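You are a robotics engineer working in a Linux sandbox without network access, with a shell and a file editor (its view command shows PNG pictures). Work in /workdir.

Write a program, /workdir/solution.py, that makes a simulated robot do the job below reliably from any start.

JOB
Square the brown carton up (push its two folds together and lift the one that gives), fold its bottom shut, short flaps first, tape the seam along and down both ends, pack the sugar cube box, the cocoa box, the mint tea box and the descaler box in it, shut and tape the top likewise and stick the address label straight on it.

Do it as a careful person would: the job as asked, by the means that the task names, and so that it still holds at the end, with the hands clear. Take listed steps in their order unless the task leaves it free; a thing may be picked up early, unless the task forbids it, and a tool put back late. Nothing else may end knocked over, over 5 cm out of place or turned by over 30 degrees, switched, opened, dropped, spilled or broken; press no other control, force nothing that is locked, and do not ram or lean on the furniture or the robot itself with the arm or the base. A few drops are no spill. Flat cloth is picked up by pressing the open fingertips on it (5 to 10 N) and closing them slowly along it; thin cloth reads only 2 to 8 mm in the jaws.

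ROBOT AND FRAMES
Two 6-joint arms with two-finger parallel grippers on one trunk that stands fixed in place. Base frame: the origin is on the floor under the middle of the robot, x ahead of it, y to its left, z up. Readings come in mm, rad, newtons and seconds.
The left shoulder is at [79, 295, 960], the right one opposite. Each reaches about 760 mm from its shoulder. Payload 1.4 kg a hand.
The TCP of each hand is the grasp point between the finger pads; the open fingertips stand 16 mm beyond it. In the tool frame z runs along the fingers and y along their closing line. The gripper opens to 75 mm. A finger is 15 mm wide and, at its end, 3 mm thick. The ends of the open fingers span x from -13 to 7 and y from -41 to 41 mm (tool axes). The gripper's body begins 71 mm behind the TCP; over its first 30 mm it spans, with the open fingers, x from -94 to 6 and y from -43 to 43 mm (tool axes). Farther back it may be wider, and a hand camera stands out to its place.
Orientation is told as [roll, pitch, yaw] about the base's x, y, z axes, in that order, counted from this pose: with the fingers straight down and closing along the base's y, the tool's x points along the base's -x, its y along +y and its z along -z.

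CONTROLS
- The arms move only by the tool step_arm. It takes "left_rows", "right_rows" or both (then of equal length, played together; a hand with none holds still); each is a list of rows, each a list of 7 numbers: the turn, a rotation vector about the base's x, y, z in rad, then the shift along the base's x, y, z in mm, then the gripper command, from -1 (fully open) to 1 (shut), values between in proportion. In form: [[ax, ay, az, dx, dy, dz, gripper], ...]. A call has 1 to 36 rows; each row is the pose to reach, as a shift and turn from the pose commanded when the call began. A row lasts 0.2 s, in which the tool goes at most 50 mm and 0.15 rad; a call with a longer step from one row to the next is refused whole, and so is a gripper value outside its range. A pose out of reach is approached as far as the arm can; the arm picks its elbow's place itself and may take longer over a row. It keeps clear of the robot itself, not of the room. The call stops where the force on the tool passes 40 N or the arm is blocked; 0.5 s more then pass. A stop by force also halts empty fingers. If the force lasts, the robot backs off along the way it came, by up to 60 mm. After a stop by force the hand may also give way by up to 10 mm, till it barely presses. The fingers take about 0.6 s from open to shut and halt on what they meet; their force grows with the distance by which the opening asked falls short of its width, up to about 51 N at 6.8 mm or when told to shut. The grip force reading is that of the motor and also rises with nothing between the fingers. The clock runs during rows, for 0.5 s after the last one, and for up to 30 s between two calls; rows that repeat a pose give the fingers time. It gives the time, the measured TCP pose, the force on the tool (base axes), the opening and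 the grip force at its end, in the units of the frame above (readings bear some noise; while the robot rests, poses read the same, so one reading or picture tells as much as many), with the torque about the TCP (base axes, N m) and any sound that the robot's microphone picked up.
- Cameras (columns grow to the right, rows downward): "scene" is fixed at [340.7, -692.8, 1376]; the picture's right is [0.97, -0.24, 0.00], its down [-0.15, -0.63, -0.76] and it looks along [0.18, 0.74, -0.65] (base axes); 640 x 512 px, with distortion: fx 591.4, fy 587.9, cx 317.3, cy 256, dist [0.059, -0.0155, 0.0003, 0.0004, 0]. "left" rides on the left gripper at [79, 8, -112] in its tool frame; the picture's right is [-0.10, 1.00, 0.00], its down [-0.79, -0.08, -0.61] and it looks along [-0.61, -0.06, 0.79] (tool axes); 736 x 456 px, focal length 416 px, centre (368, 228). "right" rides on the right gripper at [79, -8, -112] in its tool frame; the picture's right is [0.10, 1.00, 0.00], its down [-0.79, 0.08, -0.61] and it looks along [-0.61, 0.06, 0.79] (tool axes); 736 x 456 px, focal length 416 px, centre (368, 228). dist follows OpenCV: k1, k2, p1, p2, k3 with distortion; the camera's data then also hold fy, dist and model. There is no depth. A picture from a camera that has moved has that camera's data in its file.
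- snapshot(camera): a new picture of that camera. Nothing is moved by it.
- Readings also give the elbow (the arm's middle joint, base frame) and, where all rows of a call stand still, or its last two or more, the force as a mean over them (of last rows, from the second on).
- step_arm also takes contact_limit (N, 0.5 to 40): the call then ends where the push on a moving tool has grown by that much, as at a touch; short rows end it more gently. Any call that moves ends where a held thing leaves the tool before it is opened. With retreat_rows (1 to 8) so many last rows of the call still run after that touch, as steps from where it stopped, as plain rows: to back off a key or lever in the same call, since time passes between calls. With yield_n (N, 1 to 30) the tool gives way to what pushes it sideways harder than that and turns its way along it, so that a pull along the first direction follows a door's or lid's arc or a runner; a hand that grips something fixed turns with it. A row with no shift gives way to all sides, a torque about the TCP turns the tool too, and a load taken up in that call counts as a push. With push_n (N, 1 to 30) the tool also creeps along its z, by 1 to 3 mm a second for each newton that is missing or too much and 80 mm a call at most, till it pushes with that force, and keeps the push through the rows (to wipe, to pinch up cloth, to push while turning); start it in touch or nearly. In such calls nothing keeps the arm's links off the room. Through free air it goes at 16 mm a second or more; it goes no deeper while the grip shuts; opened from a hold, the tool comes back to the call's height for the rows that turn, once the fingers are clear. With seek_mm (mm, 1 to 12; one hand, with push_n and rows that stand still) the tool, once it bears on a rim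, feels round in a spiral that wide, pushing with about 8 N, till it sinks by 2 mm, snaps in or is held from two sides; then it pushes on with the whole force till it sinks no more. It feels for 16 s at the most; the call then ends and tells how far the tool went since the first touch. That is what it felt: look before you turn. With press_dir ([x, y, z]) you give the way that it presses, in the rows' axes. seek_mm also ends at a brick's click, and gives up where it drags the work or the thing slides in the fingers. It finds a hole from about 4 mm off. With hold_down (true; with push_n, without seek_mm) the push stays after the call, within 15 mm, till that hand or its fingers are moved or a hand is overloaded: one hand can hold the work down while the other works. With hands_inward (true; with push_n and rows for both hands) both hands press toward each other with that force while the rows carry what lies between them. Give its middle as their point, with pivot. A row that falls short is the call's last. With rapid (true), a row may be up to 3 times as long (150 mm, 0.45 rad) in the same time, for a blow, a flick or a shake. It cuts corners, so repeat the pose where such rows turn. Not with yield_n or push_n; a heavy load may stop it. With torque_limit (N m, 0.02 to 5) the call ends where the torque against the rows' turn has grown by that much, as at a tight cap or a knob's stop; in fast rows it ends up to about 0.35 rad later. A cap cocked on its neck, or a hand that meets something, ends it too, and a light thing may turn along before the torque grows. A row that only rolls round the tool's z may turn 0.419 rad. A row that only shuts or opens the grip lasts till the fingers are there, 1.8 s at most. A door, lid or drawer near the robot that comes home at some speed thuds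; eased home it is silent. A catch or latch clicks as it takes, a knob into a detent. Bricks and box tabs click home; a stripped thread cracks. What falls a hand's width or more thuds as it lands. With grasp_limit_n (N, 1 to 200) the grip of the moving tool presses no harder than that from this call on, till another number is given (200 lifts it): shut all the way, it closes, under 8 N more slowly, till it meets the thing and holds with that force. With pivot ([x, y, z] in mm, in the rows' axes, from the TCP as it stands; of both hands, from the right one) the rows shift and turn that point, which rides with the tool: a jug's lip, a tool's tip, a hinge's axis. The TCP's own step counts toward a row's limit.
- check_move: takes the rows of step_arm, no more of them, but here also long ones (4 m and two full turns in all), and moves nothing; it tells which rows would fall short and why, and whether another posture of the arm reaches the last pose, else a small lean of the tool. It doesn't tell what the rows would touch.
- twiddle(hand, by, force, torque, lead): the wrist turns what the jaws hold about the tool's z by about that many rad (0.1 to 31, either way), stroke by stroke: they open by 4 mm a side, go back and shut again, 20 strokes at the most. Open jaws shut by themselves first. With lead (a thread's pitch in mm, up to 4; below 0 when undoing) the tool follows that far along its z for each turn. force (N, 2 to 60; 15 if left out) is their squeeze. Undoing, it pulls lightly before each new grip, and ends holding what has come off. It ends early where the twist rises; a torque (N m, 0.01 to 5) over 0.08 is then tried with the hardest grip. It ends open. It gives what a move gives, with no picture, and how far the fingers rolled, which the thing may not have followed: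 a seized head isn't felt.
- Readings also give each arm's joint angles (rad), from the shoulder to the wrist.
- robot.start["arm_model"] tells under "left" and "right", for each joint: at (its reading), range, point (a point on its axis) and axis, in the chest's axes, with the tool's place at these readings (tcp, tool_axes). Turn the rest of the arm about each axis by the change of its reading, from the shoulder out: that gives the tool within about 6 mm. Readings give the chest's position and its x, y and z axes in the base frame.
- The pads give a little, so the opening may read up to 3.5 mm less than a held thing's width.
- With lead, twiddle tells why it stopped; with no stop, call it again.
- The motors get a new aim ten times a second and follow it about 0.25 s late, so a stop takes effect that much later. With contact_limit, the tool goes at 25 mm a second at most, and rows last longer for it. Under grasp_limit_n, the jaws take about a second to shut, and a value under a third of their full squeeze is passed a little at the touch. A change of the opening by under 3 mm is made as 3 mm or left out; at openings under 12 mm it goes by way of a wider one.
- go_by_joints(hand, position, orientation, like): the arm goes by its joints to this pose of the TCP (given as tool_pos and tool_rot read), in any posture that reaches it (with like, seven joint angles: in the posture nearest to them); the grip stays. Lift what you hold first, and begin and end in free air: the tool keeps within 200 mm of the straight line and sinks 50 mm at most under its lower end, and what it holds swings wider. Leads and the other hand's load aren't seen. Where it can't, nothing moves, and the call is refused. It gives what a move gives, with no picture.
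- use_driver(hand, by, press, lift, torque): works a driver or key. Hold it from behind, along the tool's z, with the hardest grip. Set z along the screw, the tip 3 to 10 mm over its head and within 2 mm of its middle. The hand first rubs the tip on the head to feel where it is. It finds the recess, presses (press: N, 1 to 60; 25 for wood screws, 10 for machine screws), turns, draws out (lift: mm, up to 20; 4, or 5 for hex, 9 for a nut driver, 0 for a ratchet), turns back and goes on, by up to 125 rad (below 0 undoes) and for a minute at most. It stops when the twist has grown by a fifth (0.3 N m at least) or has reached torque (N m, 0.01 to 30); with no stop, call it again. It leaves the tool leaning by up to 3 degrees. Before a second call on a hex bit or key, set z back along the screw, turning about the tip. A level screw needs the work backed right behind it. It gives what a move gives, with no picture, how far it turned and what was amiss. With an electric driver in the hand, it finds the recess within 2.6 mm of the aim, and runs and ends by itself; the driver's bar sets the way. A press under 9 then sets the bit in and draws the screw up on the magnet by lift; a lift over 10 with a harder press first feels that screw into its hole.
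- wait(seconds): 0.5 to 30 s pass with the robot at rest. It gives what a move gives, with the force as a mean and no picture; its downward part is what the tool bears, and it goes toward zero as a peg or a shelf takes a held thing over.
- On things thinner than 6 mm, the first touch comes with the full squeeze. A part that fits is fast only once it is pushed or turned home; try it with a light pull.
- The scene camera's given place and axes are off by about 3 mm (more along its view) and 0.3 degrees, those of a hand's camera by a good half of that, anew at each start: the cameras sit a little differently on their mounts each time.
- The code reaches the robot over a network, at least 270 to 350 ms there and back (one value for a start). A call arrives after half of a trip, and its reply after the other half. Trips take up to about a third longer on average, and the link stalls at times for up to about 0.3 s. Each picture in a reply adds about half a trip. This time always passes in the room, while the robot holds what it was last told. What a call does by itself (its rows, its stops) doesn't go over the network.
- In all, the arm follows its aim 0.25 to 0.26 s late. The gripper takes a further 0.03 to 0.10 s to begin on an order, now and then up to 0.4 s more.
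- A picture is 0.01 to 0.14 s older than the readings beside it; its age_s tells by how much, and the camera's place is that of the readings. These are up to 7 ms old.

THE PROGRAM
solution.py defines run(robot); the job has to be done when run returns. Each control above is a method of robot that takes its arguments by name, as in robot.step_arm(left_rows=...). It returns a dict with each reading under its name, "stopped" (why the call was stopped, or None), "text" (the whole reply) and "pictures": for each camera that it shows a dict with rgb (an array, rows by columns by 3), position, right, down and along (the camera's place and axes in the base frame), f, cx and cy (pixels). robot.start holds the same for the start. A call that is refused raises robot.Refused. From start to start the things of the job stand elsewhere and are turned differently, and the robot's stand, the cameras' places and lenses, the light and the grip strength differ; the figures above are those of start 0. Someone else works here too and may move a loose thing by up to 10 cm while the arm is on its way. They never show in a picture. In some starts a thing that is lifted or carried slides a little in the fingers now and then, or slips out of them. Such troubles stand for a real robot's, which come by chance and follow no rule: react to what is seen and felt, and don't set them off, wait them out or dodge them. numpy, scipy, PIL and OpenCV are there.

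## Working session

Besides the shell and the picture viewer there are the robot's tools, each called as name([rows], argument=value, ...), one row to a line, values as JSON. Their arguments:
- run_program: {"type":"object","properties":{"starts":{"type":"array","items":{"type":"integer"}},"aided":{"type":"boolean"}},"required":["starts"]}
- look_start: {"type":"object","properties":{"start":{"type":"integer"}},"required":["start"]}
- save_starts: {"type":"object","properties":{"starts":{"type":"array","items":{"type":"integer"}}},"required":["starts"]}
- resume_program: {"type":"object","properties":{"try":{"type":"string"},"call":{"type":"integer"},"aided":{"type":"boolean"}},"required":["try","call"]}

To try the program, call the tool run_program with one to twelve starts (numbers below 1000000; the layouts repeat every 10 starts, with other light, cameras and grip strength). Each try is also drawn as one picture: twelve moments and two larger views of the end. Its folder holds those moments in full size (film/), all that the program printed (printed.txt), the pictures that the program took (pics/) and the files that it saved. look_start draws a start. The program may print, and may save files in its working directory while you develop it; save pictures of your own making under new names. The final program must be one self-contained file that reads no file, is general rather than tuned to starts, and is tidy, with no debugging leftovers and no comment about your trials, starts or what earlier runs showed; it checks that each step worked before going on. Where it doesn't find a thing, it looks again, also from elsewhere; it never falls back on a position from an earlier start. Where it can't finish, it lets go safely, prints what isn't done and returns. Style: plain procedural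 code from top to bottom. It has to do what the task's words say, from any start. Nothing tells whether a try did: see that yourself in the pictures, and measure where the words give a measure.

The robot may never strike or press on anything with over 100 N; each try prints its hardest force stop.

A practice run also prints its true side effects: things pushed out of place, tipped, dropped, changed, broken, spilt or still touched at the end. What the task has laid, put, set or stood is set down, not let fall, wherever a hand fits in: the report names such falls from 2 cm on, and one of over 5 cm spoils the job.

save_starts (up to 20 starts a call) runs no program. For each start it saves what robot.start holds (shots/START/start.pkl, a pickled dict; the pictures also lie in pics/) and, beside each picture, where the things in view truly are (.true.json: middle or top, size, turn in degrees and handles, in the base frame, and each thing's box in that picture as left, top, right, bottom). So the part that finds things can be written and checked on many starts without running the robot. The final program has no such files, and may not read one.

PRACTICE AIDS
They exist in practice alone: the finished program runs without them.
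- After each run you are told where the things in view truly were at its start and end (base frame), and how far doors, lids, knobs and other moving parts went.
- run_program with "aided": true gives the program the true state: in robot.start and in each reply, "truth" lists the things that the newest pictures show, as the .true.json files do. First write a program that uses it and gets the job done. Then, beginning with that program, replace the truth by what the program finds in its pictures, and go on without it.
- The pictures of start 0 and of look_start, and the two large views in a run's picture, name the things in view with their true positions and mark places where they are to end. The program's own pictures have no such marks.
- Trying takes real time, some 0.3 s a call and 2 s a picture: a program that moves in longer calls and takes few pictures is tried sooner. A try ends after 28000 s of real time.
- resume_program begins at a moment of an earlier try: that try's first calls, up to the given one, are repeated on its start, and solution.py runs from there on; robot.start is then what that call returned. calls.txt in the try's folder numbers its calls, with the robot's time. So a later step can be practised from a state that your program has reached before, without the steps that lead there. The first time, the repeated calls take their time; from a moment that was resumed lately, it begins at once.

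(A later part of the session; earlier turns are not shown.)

```bash
cd /workdir; sed -n 1,270p steps.py
```

```text
#### Choosing places and postures
def best(options,ratings):
    """The first of the options whose ratings all reach 1, or else the one whose worst rating is highest."""
    top,choice=-np.inf,None
    for option in options:
        worst=1.; DEV.k=0
        for rating in ratings(option):
            DEV.k+=1
            if rating<worst: DEV.w=DEV.k
            worst=min(worst,rating)
            if worst<top+0.04: break
        else: top,choice=worst,option; DEV.at=vars(DEV).get('w')
        if top>0.95: break
    log('  best of rated %.2f'%top,'@%s'%DEV.at,ratings.__qualname__)
    return choice
def surroundings(*spared):
    """Points of all the things but the carton."""
    return cloud([part for name in G.things if name not in spared for part in solids(name)],15)
def reachable(h,*poses):
    margin=room(h,*poses); return margin/0.12 if margin>0.02 else margin-9
def fitness(h,w,poses,points):
    """Ratings of how far a hand in these poses is within reach, and how far from the points and the table."""
    for M in poses:
        yield reachable(h,M); yield min(hand_gaps(M,w,points).min(),hand_height(M,w)+4)/12
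def spaced(slabs,points,gap=15): return(slab_gap(points,[s])/gap for s in slabs)
def places(x,y,z,headings):
    """Frames for the carton's middle round a place, the nearest first; the headings of its length are in degrees."""
    grid=product(range(-75,76,15),range(-90,91,15),range(len(headings)))
    for dx,dy,k in sorted(grid,key=lambda at: np.hypot(at[0],at[1])+12*at[2]):
        if x+dx>G.table_front+60: yield pose([x+dx,y+dy,z],Rz(rad(headings[k]-90)))
def ways(stages):
    """Each hand's list of poses, from stages that each give the poses of both."""
    stages=list(stages); return {h:[stage[h] for stage in stages] for h in SIDE}
def expect(*states):
    """Note what may become of the carton in this step."""
    G.outcomes=list(states)
def hold(h,name,grasp,balls):
    """Note that a hand has a thing, with this pose in the thing's frame."""
    G.held[h]=SimpleNamespace(name=name,grasp=grasp,source=G.things.pop(name)); G.load[h]=np.c_[ap(inv(grasp),balls[:,:3]),balls[:,3]]; G.sought=None
def release(h):
    G.held[h]=None; G.load[h]=np.zeros((0,4)); G.weight[h]=(0,None)
def lay(h,place):
    """Set down on the table what a hand holds."""
    name=G.held[h].name; P=place@G.held[h].grasp
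    travel(**{h:shift(P,EZ*45)}); move(12,**{h:shift(P,EZ*20)}); settle(h); move(5,**{h:shift(P,EZ*3)})
    release(h); G.things[name]=place; move(4,hold=2,**{h:P}); grip(h,min(75,width(h)+28),grasp_limit_n=200); move(15,**{h:toward(h,P,EZ*70)})
def review(*states):
    """Get the hands out of the way and see what has become of the carton."""
    before,G.carton=G.carton,states[0]; park(); G.carton=before; see_carton(*states)

#### Squaring the carton up
def pin_pose(C,y,z): return tip(ap(C,[30,y,z]),facing(azimuth(C[:3,1])-0.3,0.85,-PI/2))
def bend_pose(C,skew,lean,force=0.):
    """The right hand on the raised fold or, once that is upright, on the wall under it."""
    low=np.clip((PI/2-skew)/0.3,0,1); along=np.array([np.cos(skew),0,np.sin(skew)]); normal=np.cross(EY,along)
    place=[105,-15,CARD]+(along*150+[6,0,-20])*low+(along*128+normal*6)*(1-low)
    return press('right',tip(ap(C,place),Rz(azimuth(C[:3,1]))@Rx(0.1)@Ry(-lean)@DOWN),C[:3,:3]@normal*-force)
def square_place():
    """Where the carton can be opened, bent over and picked up, as a frame of its front wall."""
    points=surroundings()
    def ratings(M):
        C=M@pose([0,0,0],Rz(-PI/2))
        yield from fitness('left',0,[pin_pose(C,*at) for at in((-165,55),(-135,14),(-112,3))],points); yield reachable('left',press('left',pin_pose(C,-112,3),-EZ*9))
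        yield from fitness('right',0,[shift(bend_pose(C,rad(31),0.4),C[:3,0]*15)],points)
        for skew in(31,90,138): yield from spaced(panels(carton(C,rad(skew),np.zeros(8))),points)
        for h in SIDE: yield from fitness(h,36,[clamp_pose(h,shift(M,EZ*78),0,GRAB[False],20)],points)
    return best(places(495,-35,TABLE,[90,82,98]),ratings)@pose([0,0,0],Rz(-PI/2))
# The edge of the shut fingertips that meets a fold of the flat carton.
LEADING={h:np.array([-3,-3.3*SIDE[h],16]) for h in SIDE}
def fold_pose(h,C,u,z,tilt,lean,inward=0.,down=0.):
    """A hand with that edge at (u, z) in the frame of the front wall."""
    M=tip(ap(C,[u,0,z]),C[:3,:3]@Rz(PI/2)@Rx(-SIDE[h]*tilt)@Ry(-lean)@DOWN,LEADING[h])
    return press(h,M,C[:3,0]*inward*SIDE[h]-EZ*down,LEADING[h])
def fold_lean(h,points,*stages):
    """How far a hand best leans its fingers in these poses at a fold, and how well that will do."""
    def ratings(lean):
        for *at,force in stages:
            yield reachable(h,fold_pose(h,*at,lean,force))/1.2; yield (hand_gaps(fold_pose(h,*at,lean),0,points).min()+4)/10
    lean=best(np.arange(0,0.8,0.05),ratings); return lean,min(ratings(lean))
def take_folds(goal,force,*last):
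    """Set the fingertips against both folds of the flat carton, which is to go to a goal where the right hand has these last poses.

    Returns a function for the poses of both hands on that way, and the height at which the right hand has its fold.
    """
    points=surroundings(); C=G.carton.frame
    def leans(C,goal):
        yield fold_lean('left',points,(C,-113,90,.3,0),(C,-112,2,.3,0),(C,-105,2,.3,force),(goal,-107,2,.35,12),(goal,-135,60,.4,0))
        yield fold_lean('right',points,(C,263,90,.25,0),(C,262,2,.25,0),(C,254,35,.25,0),(C,255,9,.25,force)); yield fold_lean('right',points,*[(goal,*at) for at in last])
    offset=best([pose(EY*y) for y in(0,-12,12,-24,24,-34,34)],lambda offset: (rating for _,rating in leans(C@offset,goal@offset)))
    C,goal=C@offset,goal@offset; left,early,late=(lean for lean,_ in leans(C,goal))
    def beside(gap,low,high): return {'left':fold_pose('left',C,-105-gap,low,.3,left),'right':fold_pose('right',C,255+gap,high,.25,early)}
    def found(h): return ap(inv(C)@here(h),LEADING[h])[2]
    travel({'left':0,'right':0},**beside(8,90,90)); confirm_carton(); move(15,**beside(8,14,14)); settle('left','right')
    # Both hands feel for the table; the right one then stays a little above it.
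    move(4,hold=1,**beside(7,10*left-16,10*early-12)); low,high=found('left'),found('right')+(7,5.5,8.5)[G.tries%3]; log('  table',low,high,left,early)
    move(4,left=fold_pose('left',C,-112,low,.3,left,0,3),right=fold_pose('right',C,262,high,.25,early)); settle('right',within=0.7)
    def both(gone,u,z,tilt,inward,down=0.,weight=3.):
        frame=blend(C,goal,gone)
        return {'left':fold_pose('left',frame,-105,low,.3+.1*gone,left,inward+2*(gone>0),weight),'right':fold_pose('right',frame,u,z,tilt,early+(late-early)*gone,inward,down)}
    move(6,hold=1,**both(0,255,high,.25,5)); check_folds(); return both,high
def check_folds():
    span=norm(ap(here('left'),TIP)-ap(here('right'),TIP)); log('  folds',span); require(span>326,'the fingers missed the folds')
def leave_folds(goal):
    out=goal[:3,0]*15
    move(15,left=[toward('left',G.aim['left'],d) for d in(EZ*3-out,EZ*100-out*1.6)],right=[toward('right',G.aim['right'],out+EZ*z) for z in(5,90)])
def skid(M,N):
    """Slide the flat carton between the fingertips."""
    goal=placed(N).frame; both,high=take_folds(goal,6,(255,9,.25,6),(268,90,.25,0))
    move(8,0.04,1,**ways(both(t,255,high,.25,4,0,2) for t in np.linspace(0.1,1,10))); move(8,**both(1,255,high,.25,0,0,0)); leave_folds(goal)
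def open_folds():
    """Push the two folds together, lift the one that gives, and take the opening carton to its place."""
    if G.carton.skew>rad(15): return
    goal=square_place(); points=surroundings(); force=20+G.tries; G.carton=flat(G.carton.frame)
    def pushable(M,clear=True):
        C=placed(M).frame
        for h,u,z in(('left',-105,2),('right',255,9)):
            lean,rating=fold_lean(h,points,(C,u-8*SIDE[h],90,.3,0),(C,u,z,.3,20))
            yield 7-6*flex(h,fold_pose(h,C,u,z,.3,lean),C[:3,0]*20,LEADING[h])[1] if rating>-9 else 0
            if clear: yield rating; yield from spaced(panels(placed(M)),points,8)
    # The arms push hardest across their own length.
    if min(pushable(middle(),False))<0.7: slide(best(places(*middle()[:3,3],[90,82,74]),pushable))
    expect(*[carton(frame,rad(31),np.zeros(8)) for frame in(goal,G.carton.frame)]); both,high=take_folds(goal,20,(115,145,0,5),(200,150,0,0))
    for stride,lift in((12,0),(5,20),(5,42)): move(stride,hold=1,**both(0,255-lift**2/500,high+lift,.25,force,force*lift/360)); check_folds()
    def opened(skew,force,gone,tilt,under):
        at=np.array([107+150*np.cos(rad(skew)),1+150*np.sin(rad(skew))-under]); return both(gone,*at,tilt,*force*unit(at+[105,0]),0)
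    for stage in((25,10,0,.2,0),(35,7,0,.1,0),(45,6,.3,0,2),(55,6,1,0,5),(70,5,1,0,10),(84,5,1,0,14)): move(10,**opened(*stage))
    move(12,**ways(opened(skew,force,1,0,under) for skew,force,under in((65,2,10),(50,1,8),(38,0,6),(32,0,3)))); leave_folds(goal)
    review(*G.outcomes,G.carton,flat(goal)); require(G.carton.skew>rad(15),'the carton stayed flat')
def overbend():
    """Pin the carton by a flap and hold it bent well past square, so that it springs back to square."""
    C,skew=G.carton.frame,G.carton.skew
    if skew>rad(83): return
    expect(carton(C,PI/2,np.zeros(8))); skews=np.linspace(skew,rad(142 if skew<rad(60) else 148),10)
    lean=best(np.arange(0.1,0.9,0.05),lambda lean: (reachable('right',bend_pose(C,a,lean)) for a in skews))
    first=shift(bend_pose(C,skew,lean),C[:3,0]*15); pins=[pin_pose(C,*at) for at in((-165,55),(-135,14),(-112,8),(-112,3))]
    travel({'left':0,'right':0},left=pins[0],right=shift(first,EZ*60)); confirm_carton()
    move(12,left=pins[1],right=first); settle('left'); move(6,left=pins[2:]); move(12,hold=2,left=press('left',pins[3],-EZ*9))
    way=[bend_pose(C,a,lean,min(4,(a-skew)*5)) for a in skews]
    move(10,hold=1,right=way[:5]); move(10,hold=2,right=way[5:]); wait(20)
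    back=[bend_pose(C,a,lean) for a in np.linspace(skews[-1],rad(70),7)]
    move(12,right=back+[shift(back[-1],C[:3,0]*20+EZ*60)]); move(12,left=pins[2::-1])
    review(*G.outcomes,G.carton); require(abs(G.carton.skew-PI/2)<rad(8) or G.carton.skew>PI/2,'the carton is not square')

#### Moving the carton
def shove_point(h): return np.array([0,SIDE[h]*108,8 if middle()[2,3]>TABLE+65 else 28])
def shove_pose(h,M,posture,force=0.,off=0.):
    normal=M[:3,1]*SIDE[h]; R=facing(azimuth(-normal)+posture[0],posture[1])
    return press(h,touch(ap(M,shove_point(h))+normal*off,normal,R),-normal*force)
def shove_postures(h,M,N):
    """Heading and tilt with which a hand presses on an end wall of the carton, at M and at N. Its fingertips only grip aslant."""
    points=surroundings(); walls=ap(inv(middle()),cloud(panels(G.carton),10)); walls=walls[norm(walls-shove_point(h),axis=1)>30]
    def ratings(A,posture):
        yield (abs(posture[0])-0.5)/0.2
        yield from fitness(h,0,[shove_pose(h,A,posture,off=off) for off in(25,0)],points); yield reachable(h,shove_pose(h,A,posture,7))
        yield hand_gaps(inv(A)@shove_pose(h,A,posture),0,walls).min()/6
    options=[np.array(posture) for posture in product(np.outer([1,-1],np.arange(0.6,1.3,0.1)).ravel()*SIDE[h],np.arange(0.45,1.2,0.12))]
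    def liking(posture): return abs(posture[0])/2-posture[1]-np.sign(posture[0])*SIDE[h]
    last=best(sorted(options,key=liking),lambda posture: ratings(N,posture))
    def on_the_way(first): return(rating for t in(0,0.25,0.5,0.75) for rating in ratings(blend(M,N,t),first*(1-t)+last*t))
    return best(sorted(options,key=liking),on_the_way),last
def shove(M,N):
    """Slide the carton between the two hands."""
    ends={h:shove_postures(h,M,N) for h in SIDE}
    def both(*stages): return {h:[shove_pose(h,blend(M,N,t),ends[h][0]*(1-t)+ends[h][1]*t,*how) for t,*how in stages] for h in SIDE}
    travel({'left':0,'right':0},**{h:way[0] for h,way in both((0,0,25)).items()}); confirm_carton()
    move(12,**both((0,0,8))); settle('left','right'); move(5,hold=1,**both((0,),(0,7)))
    move(8,hold=1,**both(*[(t,7) for t in np.linspace(0.1,1,10)])); move(8,**both((1,),(1,0,25)))
def drag(M,N):
    """Slide the open carton by its near long flap."""
    def at(A,R,back=0.): return A@pose([-76.6,0,100],R)@pose([0,0,-back])
    postures=[facing(heading,tilt) for tilt in(0.1,0.3,-0.2,0.5,-0.4) for heading in(PI/2,-PI/2)]
    R=best(postures,lambda R: (reachable('right',at(A,R,back)) for A in(M,N) for back in(0,70)))
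    park('left'); travel({'right':50},right=at(M,R,70)); confirm_carton()
    move(12,right=at(M,R,50)); settle('right'); move(10,right=at(M,R)); settle('right'); pinch_card('right')
    pull=unit(N[:3,3]-M[:3,3]+1e-6)*(3.2-0.65*len(set(BOXES)&set(G.things)))
    move(6,0.04,1,right=[press('right',at(blend(M,N,t),R),pull) for t in np.linspace(0.1,1,10)]); move(6,hold=1,right=at(N,R))
    grip('right',30); move(12,right=at(N,R,70))
def slide(N):
    """Slide the carton to a place."""
    for within in(1,1.3,1.6):
        M=middle(); N=shift(N,EZ*(M[2,3]-N[2,3]))
        if alike(M,N,12*within,0.09*within): return
        expect(placed(blend(M,N,0.5)),placed(N))
        if G.carton.skew<rad(15): log('  skid',M[:2,3],N[:2,3],np.degrees([azimuth(M[:3,1]),azimuth(N[:3,1])])); skid(M,N)
        elif M[2,3]<TABLE+65 and abs(G.carton.flaps[upper_flaps(G.carton)[0]])<0.25: drag(M,N)
        else: shove(M,N)
        review(placed(N))
    require(alike(middle(),N,25,0.17),'the carton does not slide to its place')
def station(options,ratings):
    """Slide the carton to the best of these places, unless it will do where it is."""
    present=min(ratings(middle()))
    if present>0.7: return
    place=best(options,ratings)
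    if min(ratings(place))>present+0.15: slide(place)
# Where the hands clamp the end walls: to turn the carton on to its flaps, and to lay it down again.
GRAB={False:(-22,46),True:(-62,15)}
def clamp_pose(h,M,turned,grab,out=0.,force=0.):
    """An open hand flat on an end wall of the carton, which has been turned over by so much."""
    s=SIDE[h]; angle=rad(100); lean=np.arcsin(min(np.sin(rad(24)),0.215/-np.cos(angle+turned)))
    R=M[:3,:3]@Ry(angle-PI)@Rx(-s*(PI/2-lean))@Rz(s*PI/2)@DOWN
    return press(h,tip(ap(M,[grab[0],s*(108+out),grab[1]]),R,NAIL),-M[:3,1]*s*force)
def tumble_way(M,N):
    """The carton's frames and turns as it is lifted at M, turned a quarter away from the robot, and set down at N."""
    way=[]
    for t in np.linspace(0,1,21):
        A=blend(M,N@pose([0,0,0],Ry(PI/2)),t); A[2,3]=TABLE+24+(M[2,3]-TABLE)*np.cos(t*PI/2)+(N[2,3]-TABLE)*np.sin(t*PI/2); way.append((A,t*PI/2))
    return way+[(shift(way[-1][0],-EZ*26),PI/2)]
def tumble(to_lie):
    """Turn the carton over by a quarter between the hands: from lying on to its top flaps, or from there to lying."""
    if lying(G.carton)==to_lie: return
    grab=GRAB[to_lie]; points=surroundings()
    def holdable(M):
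        yield from spaced(panels(placed(M)),points,6)
        for h in SIDE: yield from fitness(h,36,[clamp_pose(h,M,0,grab,20),clamp_pose(h,M,0,grab,0,9)],points)
        yield 1-max(0,abs(azimuth(M[:3,0]))-0.4)*3
    station(places(500,-30,middle()[2,3],[90]),holdable); M=middle()
    def ratings(N):
        end=N@pose([0,0,0],Ry(PI/2)); yield from spaced(panels(placed(end)),points)
        for h in SIDE: yield from fitness(h,36,[clamp_pose(h,end,PI/2,grab,14)],points)
        for h in SIDE: yield from fitness(h,36,(clamp_pose(h,*at,grab,0,9) for at in tumble_way(M,N)[:2:-3]),points)
    way=tumble_way(M,best(places(*((480,-20,828) if to_lie else(435,-20,877)),[90]),ratings)); expect(placed(shift(way[-1][0],EZ*2)))
    def both(way,*how): return {h:[clamp_pose(h,*at,grab,*how) for at in way] for h in SIDE}
    travel({'left':36,'right':36},**{h:clamp_pose(h,M,0,grab,20) for h in SIDE}); confirm_carton()
    move(15,**both([(M,0)],8)); settle('left','right'); move(4,**both([(M,0)])); move(8,hold=2,**both([(M,0)],0,9))
    span=norm(ap(here('left'),NAIL)-ap(here('right'),NAIL)); log('  clamp',span); require(abs(span-216)<22,'the hands do not hold the carton')
    move(10,**both(way[:-1],0,9)); move(4,hold=2,**both(way[-1:],0,9)); move(8,**both(way[-1:])); move(8,**both([way[-1],way[-2]],14))
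    review(*G.outcomes,G.carton); require(lying(G.carton)==to_lie,'the carton has not turned over')
def stand_pose(M,N,t,back=0.):
    """The left hand on the upper long flap of the carton, on its way from lying at M to standing at N."""
    A=blend(M,N@pose([0,0,0],Ry(PI/2)),t); A[2,3]=TABLE+53.7*np.sin(t*PI/2)+78.2*np.cos(t*PI/2)
    return A@pose([-114,-20,76.6],facing(-0.58,PI/2,-PI/2))@pose([0,0,-back])
def stand_fitness(M,N,points):
    yield from fitness('left',36,(stand_pose(M,N,*at) for at in((0,60),(0,),(1,55),(1,),(.25,),(.5,),(.75,))),points)
    yield from spaced([*panels(placed(M)),*panels(placed(N@pose([0,0,0],Ry(PI/2))))],points)
def stand_up():
    """Pull the lying carton up by a flap on to its taped bottom."""
    if not lying(G.carton): return
    points=surroundings(); goal=best(*pack_places(placed(shift(middle(),-EZ*24.5)@pose([0,0,0],Ry(PI/2)))))
    slide(best(places(500,-50,828,[118,124,112]),lambda M: stand_fitness(M,pose([*goal[:2,3],803.7],M[:3,:3]),points))); M=middle()
    halfway=[pose([*place[:2,3],803.7],blend(goal,M,t)[:3,:3]) for place in(goal,*places(440,-50,0,[90])) for t in(0,0.5,1)]
    N=best(halfway[:120],lambda N: stand_fitness(M,N,points)); expect(placed(N@pose([0,0,0],Ry(PI/2))))
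    travel({'left':36},left=stand_pose(M,N,0,60)); confirm_carton()
    move(12,left=stand_pose(M,N,0,45)); settle('left'); move(10,left=stand_pose(M,N,0)); settle('left'); pinch_card('left')
    move(10,0.06,1,left=[press('left',stand_pose(M,N,t),EZ*0.6*(1-t)) for t in np.linspace(0,1,13)])
    move(5,hold=1,left=press('left',G.aim['left'],-EZ*0.5)); grip('left',24); move(12,left=stand_pose(M,N,1,55))
    review(*G.outcomes,G.carton); require(not lying(G.carton),'the carton has not stood up')
def pinch_card(h):
    grip(h,0); require(1<width(h)<6,'the fingers did not get the flap')

#### Folding the flaps
def short_flap_pose(h,M,R,angle,force=0.,off=0.,radius=60,face=1):
    """A shut hand on the outer (face 1) or inner (-1) face of an upper short flap that stands at this angle."""
    s=SIDE[h]; along=np.array([0,-s*np.sin(angle),np.cos(angle)]); normal=M[:3,:3]@[0,s*np.cos(angle),np.sin(angle)]*face
    return press(h,touch(ap(M,[0,s*106.6,47]+along*radius)+normal*(1.6+off),normal,M[:3,:3]@R),-normal*force)
def splay_pose(h,M,lean,out,force=0.,off=0.,radius=64):
    R=facing(-PI/2,lean) if h=='left' else Rx(np.interp(out,[0,1,2],[-0.12,0,0.3]))@facing(0,lean)
    return short_flap_pose(h,M,R,-out,force,off,radius,-1)
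# How far each short flap is bent outward; it springs back to six tenths of that.
SPLAY={'left':rad(120),'right':rad(88)}
def splay_fitness(h,M,lean,points): return fitness(h,0,(splay_pose(h,M,lean,*at) for at in((0,0,16,100),(0.5,3),(1.2,4),(SPLAY[h],4.5))),points)
def splay():
    """Bend the short top flaps outward, out of the way of the hand that packs."""
    flaps=upper_flaps(G.carton)[2:]; rest=-0.6*np.array(list(SPLAY.values()))
    if all(G.carton.flaps[flaps]<rest+0.3): return
    station(*pack_places(G.carton)); M=middle(); points=surroundings()
    lean={h:best(np.arange(0.25,0.9,0.05),lambda lean: splay_fitness(h,M,lean,points)) for h in SIDE}
    start=dict(zip(SIDE,np.clip(-G.carton.flaps[flaps],0,1))); expect(folded(flaps,rest))
    def both(*stages): return {h:[splay_pose(h,M,lean[h],max(start[h],part*SPLAY[h]),*how) for part,*how in stages] for h in SIDE}
    travel({'left':0,'right':0},**{h:way[0] for h,way in both((0,0,16,100)).items()}); confirm_carton(); settle('left','right')
```

```bash
cd /workdir; sed -n 271,520p steps.py
```

```text
    move(10,**both((0,0,14),(0,0,4))); outs={h:np.clip(rad(range(0,121,10)),start[h],SPLAY[h]) for h in SIDE}
    move(10,hold=1,**{h:[splay_pose(h,M,lean[h],out,np.interp(out,[0,0.5,2.1],[0,3.2,4.8])) for out in outs[h]] for h in SIDE}); wait(5)
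    move(10,**both((0.83,2.8),(0.71,1.2),(0.58,),(0.5,0,25)))
    review(*G.outcomes); require(all(G.carton.flaps[flaps]<rest+0.35),'a short flap still stands up')
def fold_postures(h,M,keys):
    """Heading and tilt of a hand at each of these angles of its short flap, clear of the long flaps."""
    points=surroundings(); long=cloud(panels(G.carton)[4+upper_flaps(G.carton)[:2]],8); chosen=[]
    options=[np.array(posture) for posture in product(np.arange(0,2.35,0.1),np.arange(0.15,1.1,0.1))]
    for angle in keys[::-1]:
        usual=[1.3,np.interp(angle,[-1.5,0,1.2,2.3,2.65],[0.9,1.05,0.8,0.75,0.3])]; later=chosen[0] if chosen else(angle,np.array(usual))
        def ratings(posture):
            for t in(0,0.5):
                between=posture*(1-t)+later[1]*t if chosen else posture; a=angle*(1-t)+later[0]*t; R=facing(-SIDE[h]*between[0],between[1])
                P=short_flap_pose(h,M,R,a,0,0,102 if a==keys[0] else 60); yield from fitness(h,0,[P],points)
                yield reachable(h,short_flap_pose(h,M,R,a,5*(a>=0))); yield hand_gaps(P,0,long).min()/9
        chosen.insert(0,(angle,best(sorted(options,key=lambda posture: norm(posture-usual)+norm(posture-later[1])/2),ratings)))
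    log('  postures',h,[p for _,p in chosen])
    return np.array([posture for _,posture in chosen]).T
def fold_short(farthest):
    """Press both short flaps in past level and hold them there, so that they stay down."""
    M=middle(); flaps=upper_flaps(G.carton)[2:]; splayed=dict(zip(SIDE,np.maximum(-G.carton.flaps[flaps],0))); rest=farthest*0.62
    keys={h:[-splayed[h]-0.33,0,0.7,1.4,farthest] for h in SIDE}; postures={h:fold_postures(h,M,keys[h]) for h in SIDE}; expect(folded(flaps,rest))
    def at(h,angle,*how):
        heading,tilt=(np.interp(angle,keys[h],values) for values in postures[h])
        return short_flap_pose(h,M,facing(-SIDE[h]*heading,tilt),angle,*how)
    travel({'left':0,'right':0},**{h:at(h,keys[h][0],0,0,102) for h in SIDE}); confirm_carton(); settle('left','right')
    move(10,**{h:[at(h,keys[h][0]*(1-t),2*t*splayed[h],0,80-20*t) for t in np.linspace(0,1,7)] for h in SIDE})
    move(10,**{h:[at(h,rad(a),min(4,a/10+3*splayed[h])) for a in range(0,61,10)] for h in SIDE})
    move(10,hold=2,**{h:[at(h,a,0.5+a*2+splayed[h],0,np.interp(a,[1.2,2,2.3,2.6],[60,55,55,60])) for a in np.linspace(rad(70),farthest,9)] for h in SIDE}); wait(30)
    log('  short',[ap(inv(M)@here(h),TIP) for h in SIDE])
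    move(10,**{h:[at(h,*stage) for stage in((farthest-0.26,3.5,0,55),(farthest-0.52,2,0,55),(rest,0,0,55),(rest,0,15,50))] for h in SIDE})
    move(12,**{h:toward(h,G.aim[h],EZ*70+M[:3,1]*SIDE[h]*20) for h in SIDE})
    review(*G.outcomes); require(G.carton.flaps[flaps].min()>rad(55),'a short flap has not stayed down')
def roll_pose(M,side,angle,back=0.,force=0.):
    """The left hand on the end of the far (side 1) or near (-1) long flap."""
    P=M@pose([side*(76.6-52*np.sin(angle)),94,50.5+52*np.cos(angle)],Ry(-side*angle)@facing(-PI/2,rad(72)))
    return press('left',P@pose([0,0,-back]),-EZ*force)
def keep_pose(M,z,force=0.): return press('right',tip(ap(M,[-24,0,z]),M[:3,:3]@facing(0,0.4),NAIL),-EZ*force)
def fold_long(side):
    """Roll a long flap down over the short ones; it springs back to about halfway."""
    flaps=upper_flaps(G.carton); flap=flaps[(side+1)//2]
    if G.carton.flaps[flap]>rad(30): return
    place_for_taping(); M=middle(); start=G.carton.flaps[flap]
    expect(folded(flap,rad(43))); springy=side>0 and G.carton.flaps[flaps[2:]].min()<rad(88)
    travel({'left':40},left=roll_pose(M,side,start,50))
    if springy: travel({'right':75},right=keep_pose(M,90))
    confirm_carton()
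    if springy: move(10,right=keep_pose(M,70)); settle('right'); move(6,hold=1,right=[keep_pose(M,48),keep_pose(M,36,2)])
    move(12,left=roll_pose(M,side,start,36)); settle('left'); move(10,left=roll_pose(M,side,start)); settle('left'); pinch_card('left')
    move(8,0.07,2,left=[roll_pose(M,side,a,0,3) for a in np.linspace(start+0.05,rad(78),9)]); wait(3)
    move(8,0.06,1,left=[roll_pose(M,side,rad(a),0,force) for a,force in((66,1.5),(56,0.7),(47,0))])
    grip('left',16); move(10,left=[roll_pose(M,side,rad(47),42),shift(roll_pose(M,side,rad(47),60),EZ*15)])
    if springy: move(12,right=[keep_pose(M,55),shift(keep_pose(M,140),-M[:3,0]*25)])
    review(*G.outcomes); require(G.carton.flaps[flap]>rad(25),'a long flap has not stayed down')

#### Taping
# The hand's pose in the gun's frame: as the gun lies at first, and turned about for taping.
CARRY_GRASP=pose([-196.5,32.5,-7],Ry(-rad(35))@DOWN)
TAPE_GRASP=pose([-190,32.5,-7],DOWN@Rz(PI))
def take_gun(grasp):
    inspect('tape gun','right',[-165,45,0],330)
    P=G.things['tape gun']@grasp; travel({'right':50},right=shift(P,EZ*70))
    move(15,right=shift(P,EZ*12)); settle('right'); move(5,right=P); settle('right'); grip('right',0)
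    require(17<width('right')<27,'the fingers did not get the handle')
    hold('right','tape gun',grasp,GUN_BALLS); G.weight['right']=(4.5,ap(inv(grasp),[-125,50,0])); move(8,right=shift(P,EZ*40))
def gun_fitness(place,grasps,points): return fitness('right',50,(shift(place@grasp,EZ*z) for grasp in grasps for z in(0,70)),points)
def turn_gun():
    """Lay the gun so that it can be taken for taping."""
    home=G.things['tape gun']; points=surroundings('tape gun'); others=np.r_[points,cloud(panels(G.carton))]
    if min(gun_fitness(home,[TAPE_GRASP],points))>0.5: return
    options=sorted(product(range(0,-101,-20),[-25],rad(range(20,81,6))),key=lambda x: 60*x[2]-x[0])
    def ratings(place):
        yield from gun_fitness(place,(TAPE_GRASP,CARRY_GRASP),points); yield from spaced(ap(place,GUN_SOLIDS),others,50)
    place=best((slid(home,*x,HUB) for x in options),ratings)
    take_gun(CARRY_GRASP); lay('right',place)
def return_gun():
    home=G.homes['tape gun']
    if alike(G.things['tape gun'],home,15,0.1): return
    take_gun(CARRY_GRASP); lay('right',home); park(); find('tape gun')
    require(alike(G.things['tape gun'],home,25,0.17),'the tape gun is not back in its place')
def gun_pose(M,y,z,lean):
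    """The gun with its roller at (y, z) over the carton's seam and its handle leaning toward the left end."""
    x=-EZ*np.cos(lean)-EY*np.sin(lean); up=EZ*np.sin(lean)-EY*np.cos(lean)
    return M@pose([0,y,z],np.c_[x,up,np.cross(x,up)])
def roller_pose(M,grasp,y,z,lean,force=(0,0)): return press('right',gun_pose(M,y,z,lean)@grasp,M[:3,:3]@np.r_[0,force],inv(grasp)[:3,3])
def straddle_pose(M,y,z,force=0.): return press('left',tip(ap(M,[0,y,z]),M[:3,:3]@facing(-PI/2,0.55),NAIL),-EZ*force)
def aside_pose(M): return tip(ap(M,[140,30,100]),facing(-PI/2,1.1))
def steady_pose(M,z,force=0.): return press('left',tip(ap(M,[45,-25,z]),facing(-1.6,1.28)),-EZ*force)
def gun_gap(P,guns):
    """Least distance from the left arm, with its hand at P, to the gun in any of these poses."""
    if room('left',P)<0: return -99.
    arm=links('left',angles('left',P)); centres=np.concatenate([ap(gun,GUN_BALLS[:,:3]) for gun in guns])
    return (cdist(arm[:,:3],centres)-arm[:,3:]-np.tile(GUN_BALLS[:,3],len(guns))).min()
GUN_LEAN=rad(57)
def place_for_taping():
    """Bring the carton to where the long flaps can be rolled down and the seam taped."""
    points=surroundings(); others=surroundings('tape gun'); on_flaps=middle()[2,3]>TABLE+100
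    def ratings(M):
        yield reachable('right',roller_pose(M,TAPE_GRASP,121,1,GUN_LEAN,(-5,0)))*3
        yield reachable('left',steady_pose(M,58,12)); yield (gun_gap(steady_pose(M,58),[gun_pose(M,y,58,GUN_LEAN) for y in(92,123)])+8)/22
        if on_flaps: yield max(reachable('right',shove_pose('right',M,(-1.2,tilt),7),shove_pose('right',M,(-1.2,tilt),0,25)) for tilt in(0.7,0.9,1.15))
        guns=[gun_pose(M,*at) for at in((-150,16,0),(-119,6,0),(-100,64,0),(92,64,GUN_LEAN),(121,1,GUN_LEAN),(139,1,rad(30)))]
        yield from fitness('right',22,[P@TAPE_GRASP for P in guns]+[keep_pose(M,90)],others)
        yield from fitness('left',40,[steady_pose(M,52),aside_pose(M),straddle_pose(M,45,118),straddle_pose(M,45,52,13)],points)
        yield from fitness('left',40,(roll_pose(M,side,a,back) for side in(1,-1) for a,back in((0,50),(0,0),(rad(78),0),(rad(47),60))),points)
        yield from spaced(panels(placed(M)),points); yield from spaced([part for P in guns for part in ap(P,GUN_SOLIDS)],others,12)
    station(places(505,-100,middle()[2,3],[140,145,135,150,130]),ratings)
def run_gun():
    """Hold the long flaps down, run the gun up one end, along the seam and down the other end, and cut."""
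    M=middle(); grasp=G.held['right'].grasp; axle=ap(inv(grasp),[0,0,0]); push=5; down=8; tail=6
    shut=folded(upper_flaps(G.carton),SHUT); expect(shut)
    def roller(*at): return roller_pose(M,grasp,*at)
    def found(): return ap(inv(M)@here('right'),axle)[1:]
    def round_corner(start,lean):
        """Feel the roller round an edge; start is the angle from upright of the face that it leaves."""
        def normal(a): return np.array([np.sin(a),np.cos(a)])
        place=first=found(); lead=6
        for _ in range(18):
            sunk=(first-place)@normal(start); log('  corner',place,lead)
            if sunk>20: return
            a=start+np.arccos(np.clip(1-(sunk-1)/17,0,1)); onward=normal(a+PI/2)
            move(8,hold=1,right=roller(*(place+lead*onward),lean,0.5*onward-3.5*normal(min(a+0.3*(sunk>3),start+PI/2))))
            lead=lead+4 if(found()-place)@onward<2.5 else 6; place=found()
        raise Trouble('the roller does not go round an edge')
    travel({'left':68},right=roller(-150,tail+10,0),left=straddle_pose(M,45,118)); confirm_carton()
    move(10,left=straddle_pose(M,45,100)); settle('left')
    for z,force,opening in((88,1,66),(78,4,60),(68,7,52),(60,9,44),(54,11,38),(52,13,34)): move(8,openings={'left':opening},left=straddle_pose(M,45,z,force))
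    held=ap(inv(M)@here('left'),NAIL); log('  straddle',held); require(held[2]<60,'the long flaps do not go down')
    see_carton(shut,retreat=False); M=middle()
    move(10,right=roller(-128,tail,0)); settle('right',point=axle); listen()
    move(4,hold=2,right=[roller(-119,tail,0),roller(-119,tail,0,(push,0))]); log('  touch',found())
    move(4,hold=1,right=roller(-119,42,0,(push,0))); round_corner(-PI/2,0); top=found()[1]; sounds=[listen()]
    move(5,hold=1,right=[roller(y,top,0,(0,-down)) for y in(-80,-10)])
    # The tape now holds the flaps. The left hand makes way, and steadies the carton from behind the gun.
    move(10,left=[straddle_pose(M,45,50,4),straddle_pose(M,45,52),straddle_pose(M,60,85)]); travel({'left':0},left=aside_pose(M))
    move(5,0.04,1,right=[roller(85,top,GUN_LEAN,(0,-down)),roller(92,top,GUN_LEAN,(0,-push))])
    move(12,left=[steady_pose(M,z) for z in(90,64)]); settle('left'); move(8,hold=1,left=[steady_pose(M,58,force) for force in(0,12)])
    sounds.append(listen()); round_corner(0,GUN_LEAN); y,z=found()
    move(4,hold=1,right=[roller(min(y,121),z,GUN_LEAN,(-push,0)),roller(121,tail-5,GUN_LEAN,(-push,0))]); y,z=found(); sounds.append(listen()); log('  down',y,z,sounds)
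    for lean in rad([50,43,36,29,22]):
        move(4,0.04,1,right=roller(y+max(0,rad(42)-lean)*26,z,lean,(-3,0)))
        if 'snap' in listen(): break
    G.taped=all('rip' in sound and 'snap' not in sound for sound in sounds)
    move(6,right=roller(y+18,z,lean)); move(12,left=[steady_pose(M,z) for z in(58,85)]); park('left'); move(12,right=roller(y+25,z+90,rad(30)))
def tape():
    """Tape the seam at the upper end of the carton, and see that the tape lies on it."""
    if not G.taped:
        place_for_taping(); take_gun(TAPE_GRASP); run_gun(); lay('right',G.held['right'].source)
    review(folded(upper_flaps(G.carton),SHUT)); scene=snap('scene'); whole,G.taped=G.taped,False
    seam=[share(scene,'tape',[ap(middle(),block((-12,y,52),(12,y+15,52.2)))]) for y in range(-97,90,15)]; log('  seam',np.array(seam))
    require(whole,'the tape did not run off in one piece'); require(min(seam)>0.3,'the tape does not cover the seam')

#### Packing
# For each box: its place in the carton, and the tilt of the hand that brings it.
SLOTS={'sugar cube box':(-31,48,0.06),'cocoa box':(31,48,0.06),'mint tea box':(31,-48,0.41),'descaler box':(-31,-48,0.41)}
def box_grasp(name):
    _,y,tilt=SLOTS[name]; return pose([6*np.sign(y),0,G.sizes[name][2]/2-3],facing(0,tilt))
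def stow_pose(M,name,x,y,z,lean=0.):
    """The hand with a box whose lowest edge is at height z over (x, y) of the carton, leaning away from the long wall."""
    size=G.sizes[name]; pitch=max(0,np.interp(z,[-15,15,70],[0,0.2,0.4])-SLOTS[name][2])
    return M@pose([x,y,z+size[2]/2+size[1]/2*abs(np.sin(lean))],Rz(-PI/2)@Rx(lean)@Ry(-pitch))@box_grasp(name)
def stow_way(name):
    x,y,_=SLOTS[name]; lean=0.24*np.sign(x)
    return [(0,110,108),(0,0.6*y,70),(0.9*x,y,15,lean),(x,y,-12,lean),(x,y,-48,lean)]
def pack_places(c):
    """Places for the standing carton c, rated by whether all slots are within reach and its splayed flaps leave the boxes free."""
    points=surroundings(); c=folded(upper_flaps(c)[2:],[-0.6*SPLAY[h] for h in SIDE],c)
    picks=[shift(G.things[name]@box_grasp(name),EZ*z) for name in BOXES if name in G.things for z in(0,50)]
    def ratings(M):
        yield from fitness('left',60,(stow_pose(M,name,*at) for name in BOXES for at in stow_way(name)[::2]),points)
        walls=panels(placed(M,c)); yield from spaced(walls,points); walls=cloud(walls,20)
        for P in picks: yield hand_gaps(P,75,walls).min()/12
        for h in SIDE: yield max(min(splay_fitness(h,M,lean,points)) for lean in(0.3,0.55,0.8))
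    return places(425,-40,803.7,[118,126,134,142,150,156]),ratings
def grasp_fitness(name,P,points): return fitness('left',G.sizes[name][1]+16,(P@pose([0,0,-back]) for back in(0,25,50)),points)
def take_box(name,grasp):
    """Take a box by its long sides and lift it."""
    size=G.sizes[name]; above=pose([0,0,42/grasp[2,2]])
    travel({'left':75},left=G.things[name]@grasp@above); settle('left'); spot(name,'left'); P=G.things[name]@grasp
    move(10,openings={'left':size[1]+18},left=P@pose([0,0,-28])); settle('left'); move(8,left=P); settle('left',within=2.5); grip('left',0,grasp_limit_n=25)
    require(abs(width('left')-size[1])<5,f'the fingers did not get the {name}')
    hold('left',name,grasp,np.array([(u*(size[0]/2-20),v*8,0,26) for u in(-1,0,1) for v in(-1,1)]))
    move(12,left=[shift(P,EZ*8),shift(P@pose([0,0,-42]),EZ*8)])
def free_box(name):
    """Where the hand has no room to take a box as its slot needs it, bring it back to where it first stood."""
    place=G.things[name]; home=G.homes[name]; others=surroundings(name); points=surroundings(); M=middle()
    if alike(place,home,15,0.2) or min(grasp_fitness(name,place@box_grasp(name),np.r_[others,cloud(panels(G.carton))]))>0.3: return
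    ways=sorted(product(np.arange(-0.3,0.8,0.15),(0,PI),range(-30,31,15)),key=lambda way: abs(way[0]-0.15)+way[1]+abs(way[2])/60)
    grasps=[pose([along,0,G.sizes[name][2]/2-3],facing(heading,tilt)) for tilt,heading,along in ways]
    grasp=best(grasps,lambda grasp: (rating for A in(place,home) for rating in grasp_fitness(name,A@grasp,others)))
    def aside(N):
        walls=panels(placed(N)); yield from spaced(walls,points,10)
        yield min(hand_gaps(place@grasp@pose([0,0,-back]),75,cloud(walls,20)).min() for back in(0,50))/15
    station(places(M[0,3]+20,M[1,3]-40,M[2,3],np.degrees(azimuth(M[:3,1]))+np.array([0,12,-12])),aside)
    take_box(name,grasp); lay('left',home)
def pack(name):
    """Set a box down in its slot."""
    if name not in G.things: return
    free_box(name); station(*pack_places(G.carton)); take_box(name,box_grasp(name)); size=G.sizes[name]; M=middle(); way=stow_way(name); x,y,_,lean=way[-1]
    travel(left=stow_pose(M,name,*way[0])); confirm_carton()
    move(12,left=[stow_pose(M,name,*at) for at in way[1:3]]); settle('left'); move(6,left=[stow_pose(M,name,*at) for at in way[3:]])
    P=G.aim['left']; move(5,hold=1,left=press('left',P,-EZ*1.2)); high=here('left')[2,3]-P[2,3]; log('  stowed',high)
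    require(high<12,f'the {name} does not go down into the carton')
    release('left'); grip('left',size[1]+9,grasp_limit_n=200)
    move(12,left=[stow_pose(M,name,*at) for at in((x,y,-15,lean),(0.8*x,y,10,lean),way[1],(0,90,85))])
    log('  in slot',share(snap('left'),BOXES[name][0],[ap(M@pose([x,y,size[2]/2-47],Rz(PI/2)),block(-size/2,size/2))]))

#### The label
LABEL_GRASP=tip([-43,0,0],facing(0,rad(70),-PI/2))
def label_pose(M,height,force=0.):
    """The left hand with the label's free end on the carton's top and its held end this high."""
    y=np.sqrt(100**2-min(height-3,52)**2)-57
    return press('left',M@tip([-37,y,52.1+height],facing(-PI/2,rad(70),-PI/2)),-EZ*force)
def dab_pose(M,x,y,height,force=0.): return press('right',tip(ap(M,[x,y,52.1+height]),M[:3,:3]@facing(0.4,0.6),NAIL),-EZ*force)
def peel_label():
    """Peel the label off its feeder by the end that stands out."""
    inspect('label','left',[0,0,0],240); B=G.things['label']; P=B@LABEL_GRASP
    travel({'left':26},left=shift(P,-B[:3,0]*45)); settle('left'); move(8,left=P); settle('left'); grip('left',0)
    move(5,hold=1,left=[shift(P,EZ*up-B[:3,0]*back) for back,up in((15,0),(40,3),(70,8),(100,20),(110,60))])
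    left=share(snap('scene'),'white',[ap(B,LABEL)]); log('  label left',left); snap('left')
    require(left<0.4,'the label has stayed on its feeder')
    hold('left','label',LABEL_GRASP,np.array([[0,0,0,45.],[40,0,-10,45]])); G.things['feeder']=B
def stick_label():
    """Lay the label along the carton's top and press it on."""
    require(G.held['left'],'the label has been lost'); M=middle()
    travel(left=label_pose(M,100)); confirm_carton()
    move(8,left=label_pose(M,68)); settle('left'); move(4,hold=1,left=[label_pose(M,height) for height in(52,40,25,12,5)])
    settle('left'); move(4,hold=1,left=label_pose(M,4,1))
    travel({'right':30},right=dab_pose(M,-37,-20,35)); move(8,right=dab_pose(M,-37,-20,10)); settle('right')
    move(6,hold=1,right=[dab_pose(M,-37,-20,0,force) for force in(0,6)])
    release('left'); grip('left',8); move(4,hold=1,left=shift(label_pose(M,4),M[:3,1]*45+EZ*4)); move(12,left=shift(label_pose(M,4),M[:3,1]*70+EZ*50)); park('left')
    for y in(-45,0,20,45):
        move(10,right=[G.aim['right']]+[dab_pose(M,-37,y,10)]); move(6,hold=1,right=[dab_pose(M,-37,y,0,force) for force in(0,6)])
    move(10,right=[dab_pose(M,-37,45,height) for height in(0,40)]); review(G.carton)
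    on=share(snap('scene'),'white',[ap(middle()@pose([-37,0,52.1],Rz(PI/2)),LABEL)]); log('  label on',on)
    require(on>0.4,'the label is not on the carton')
```

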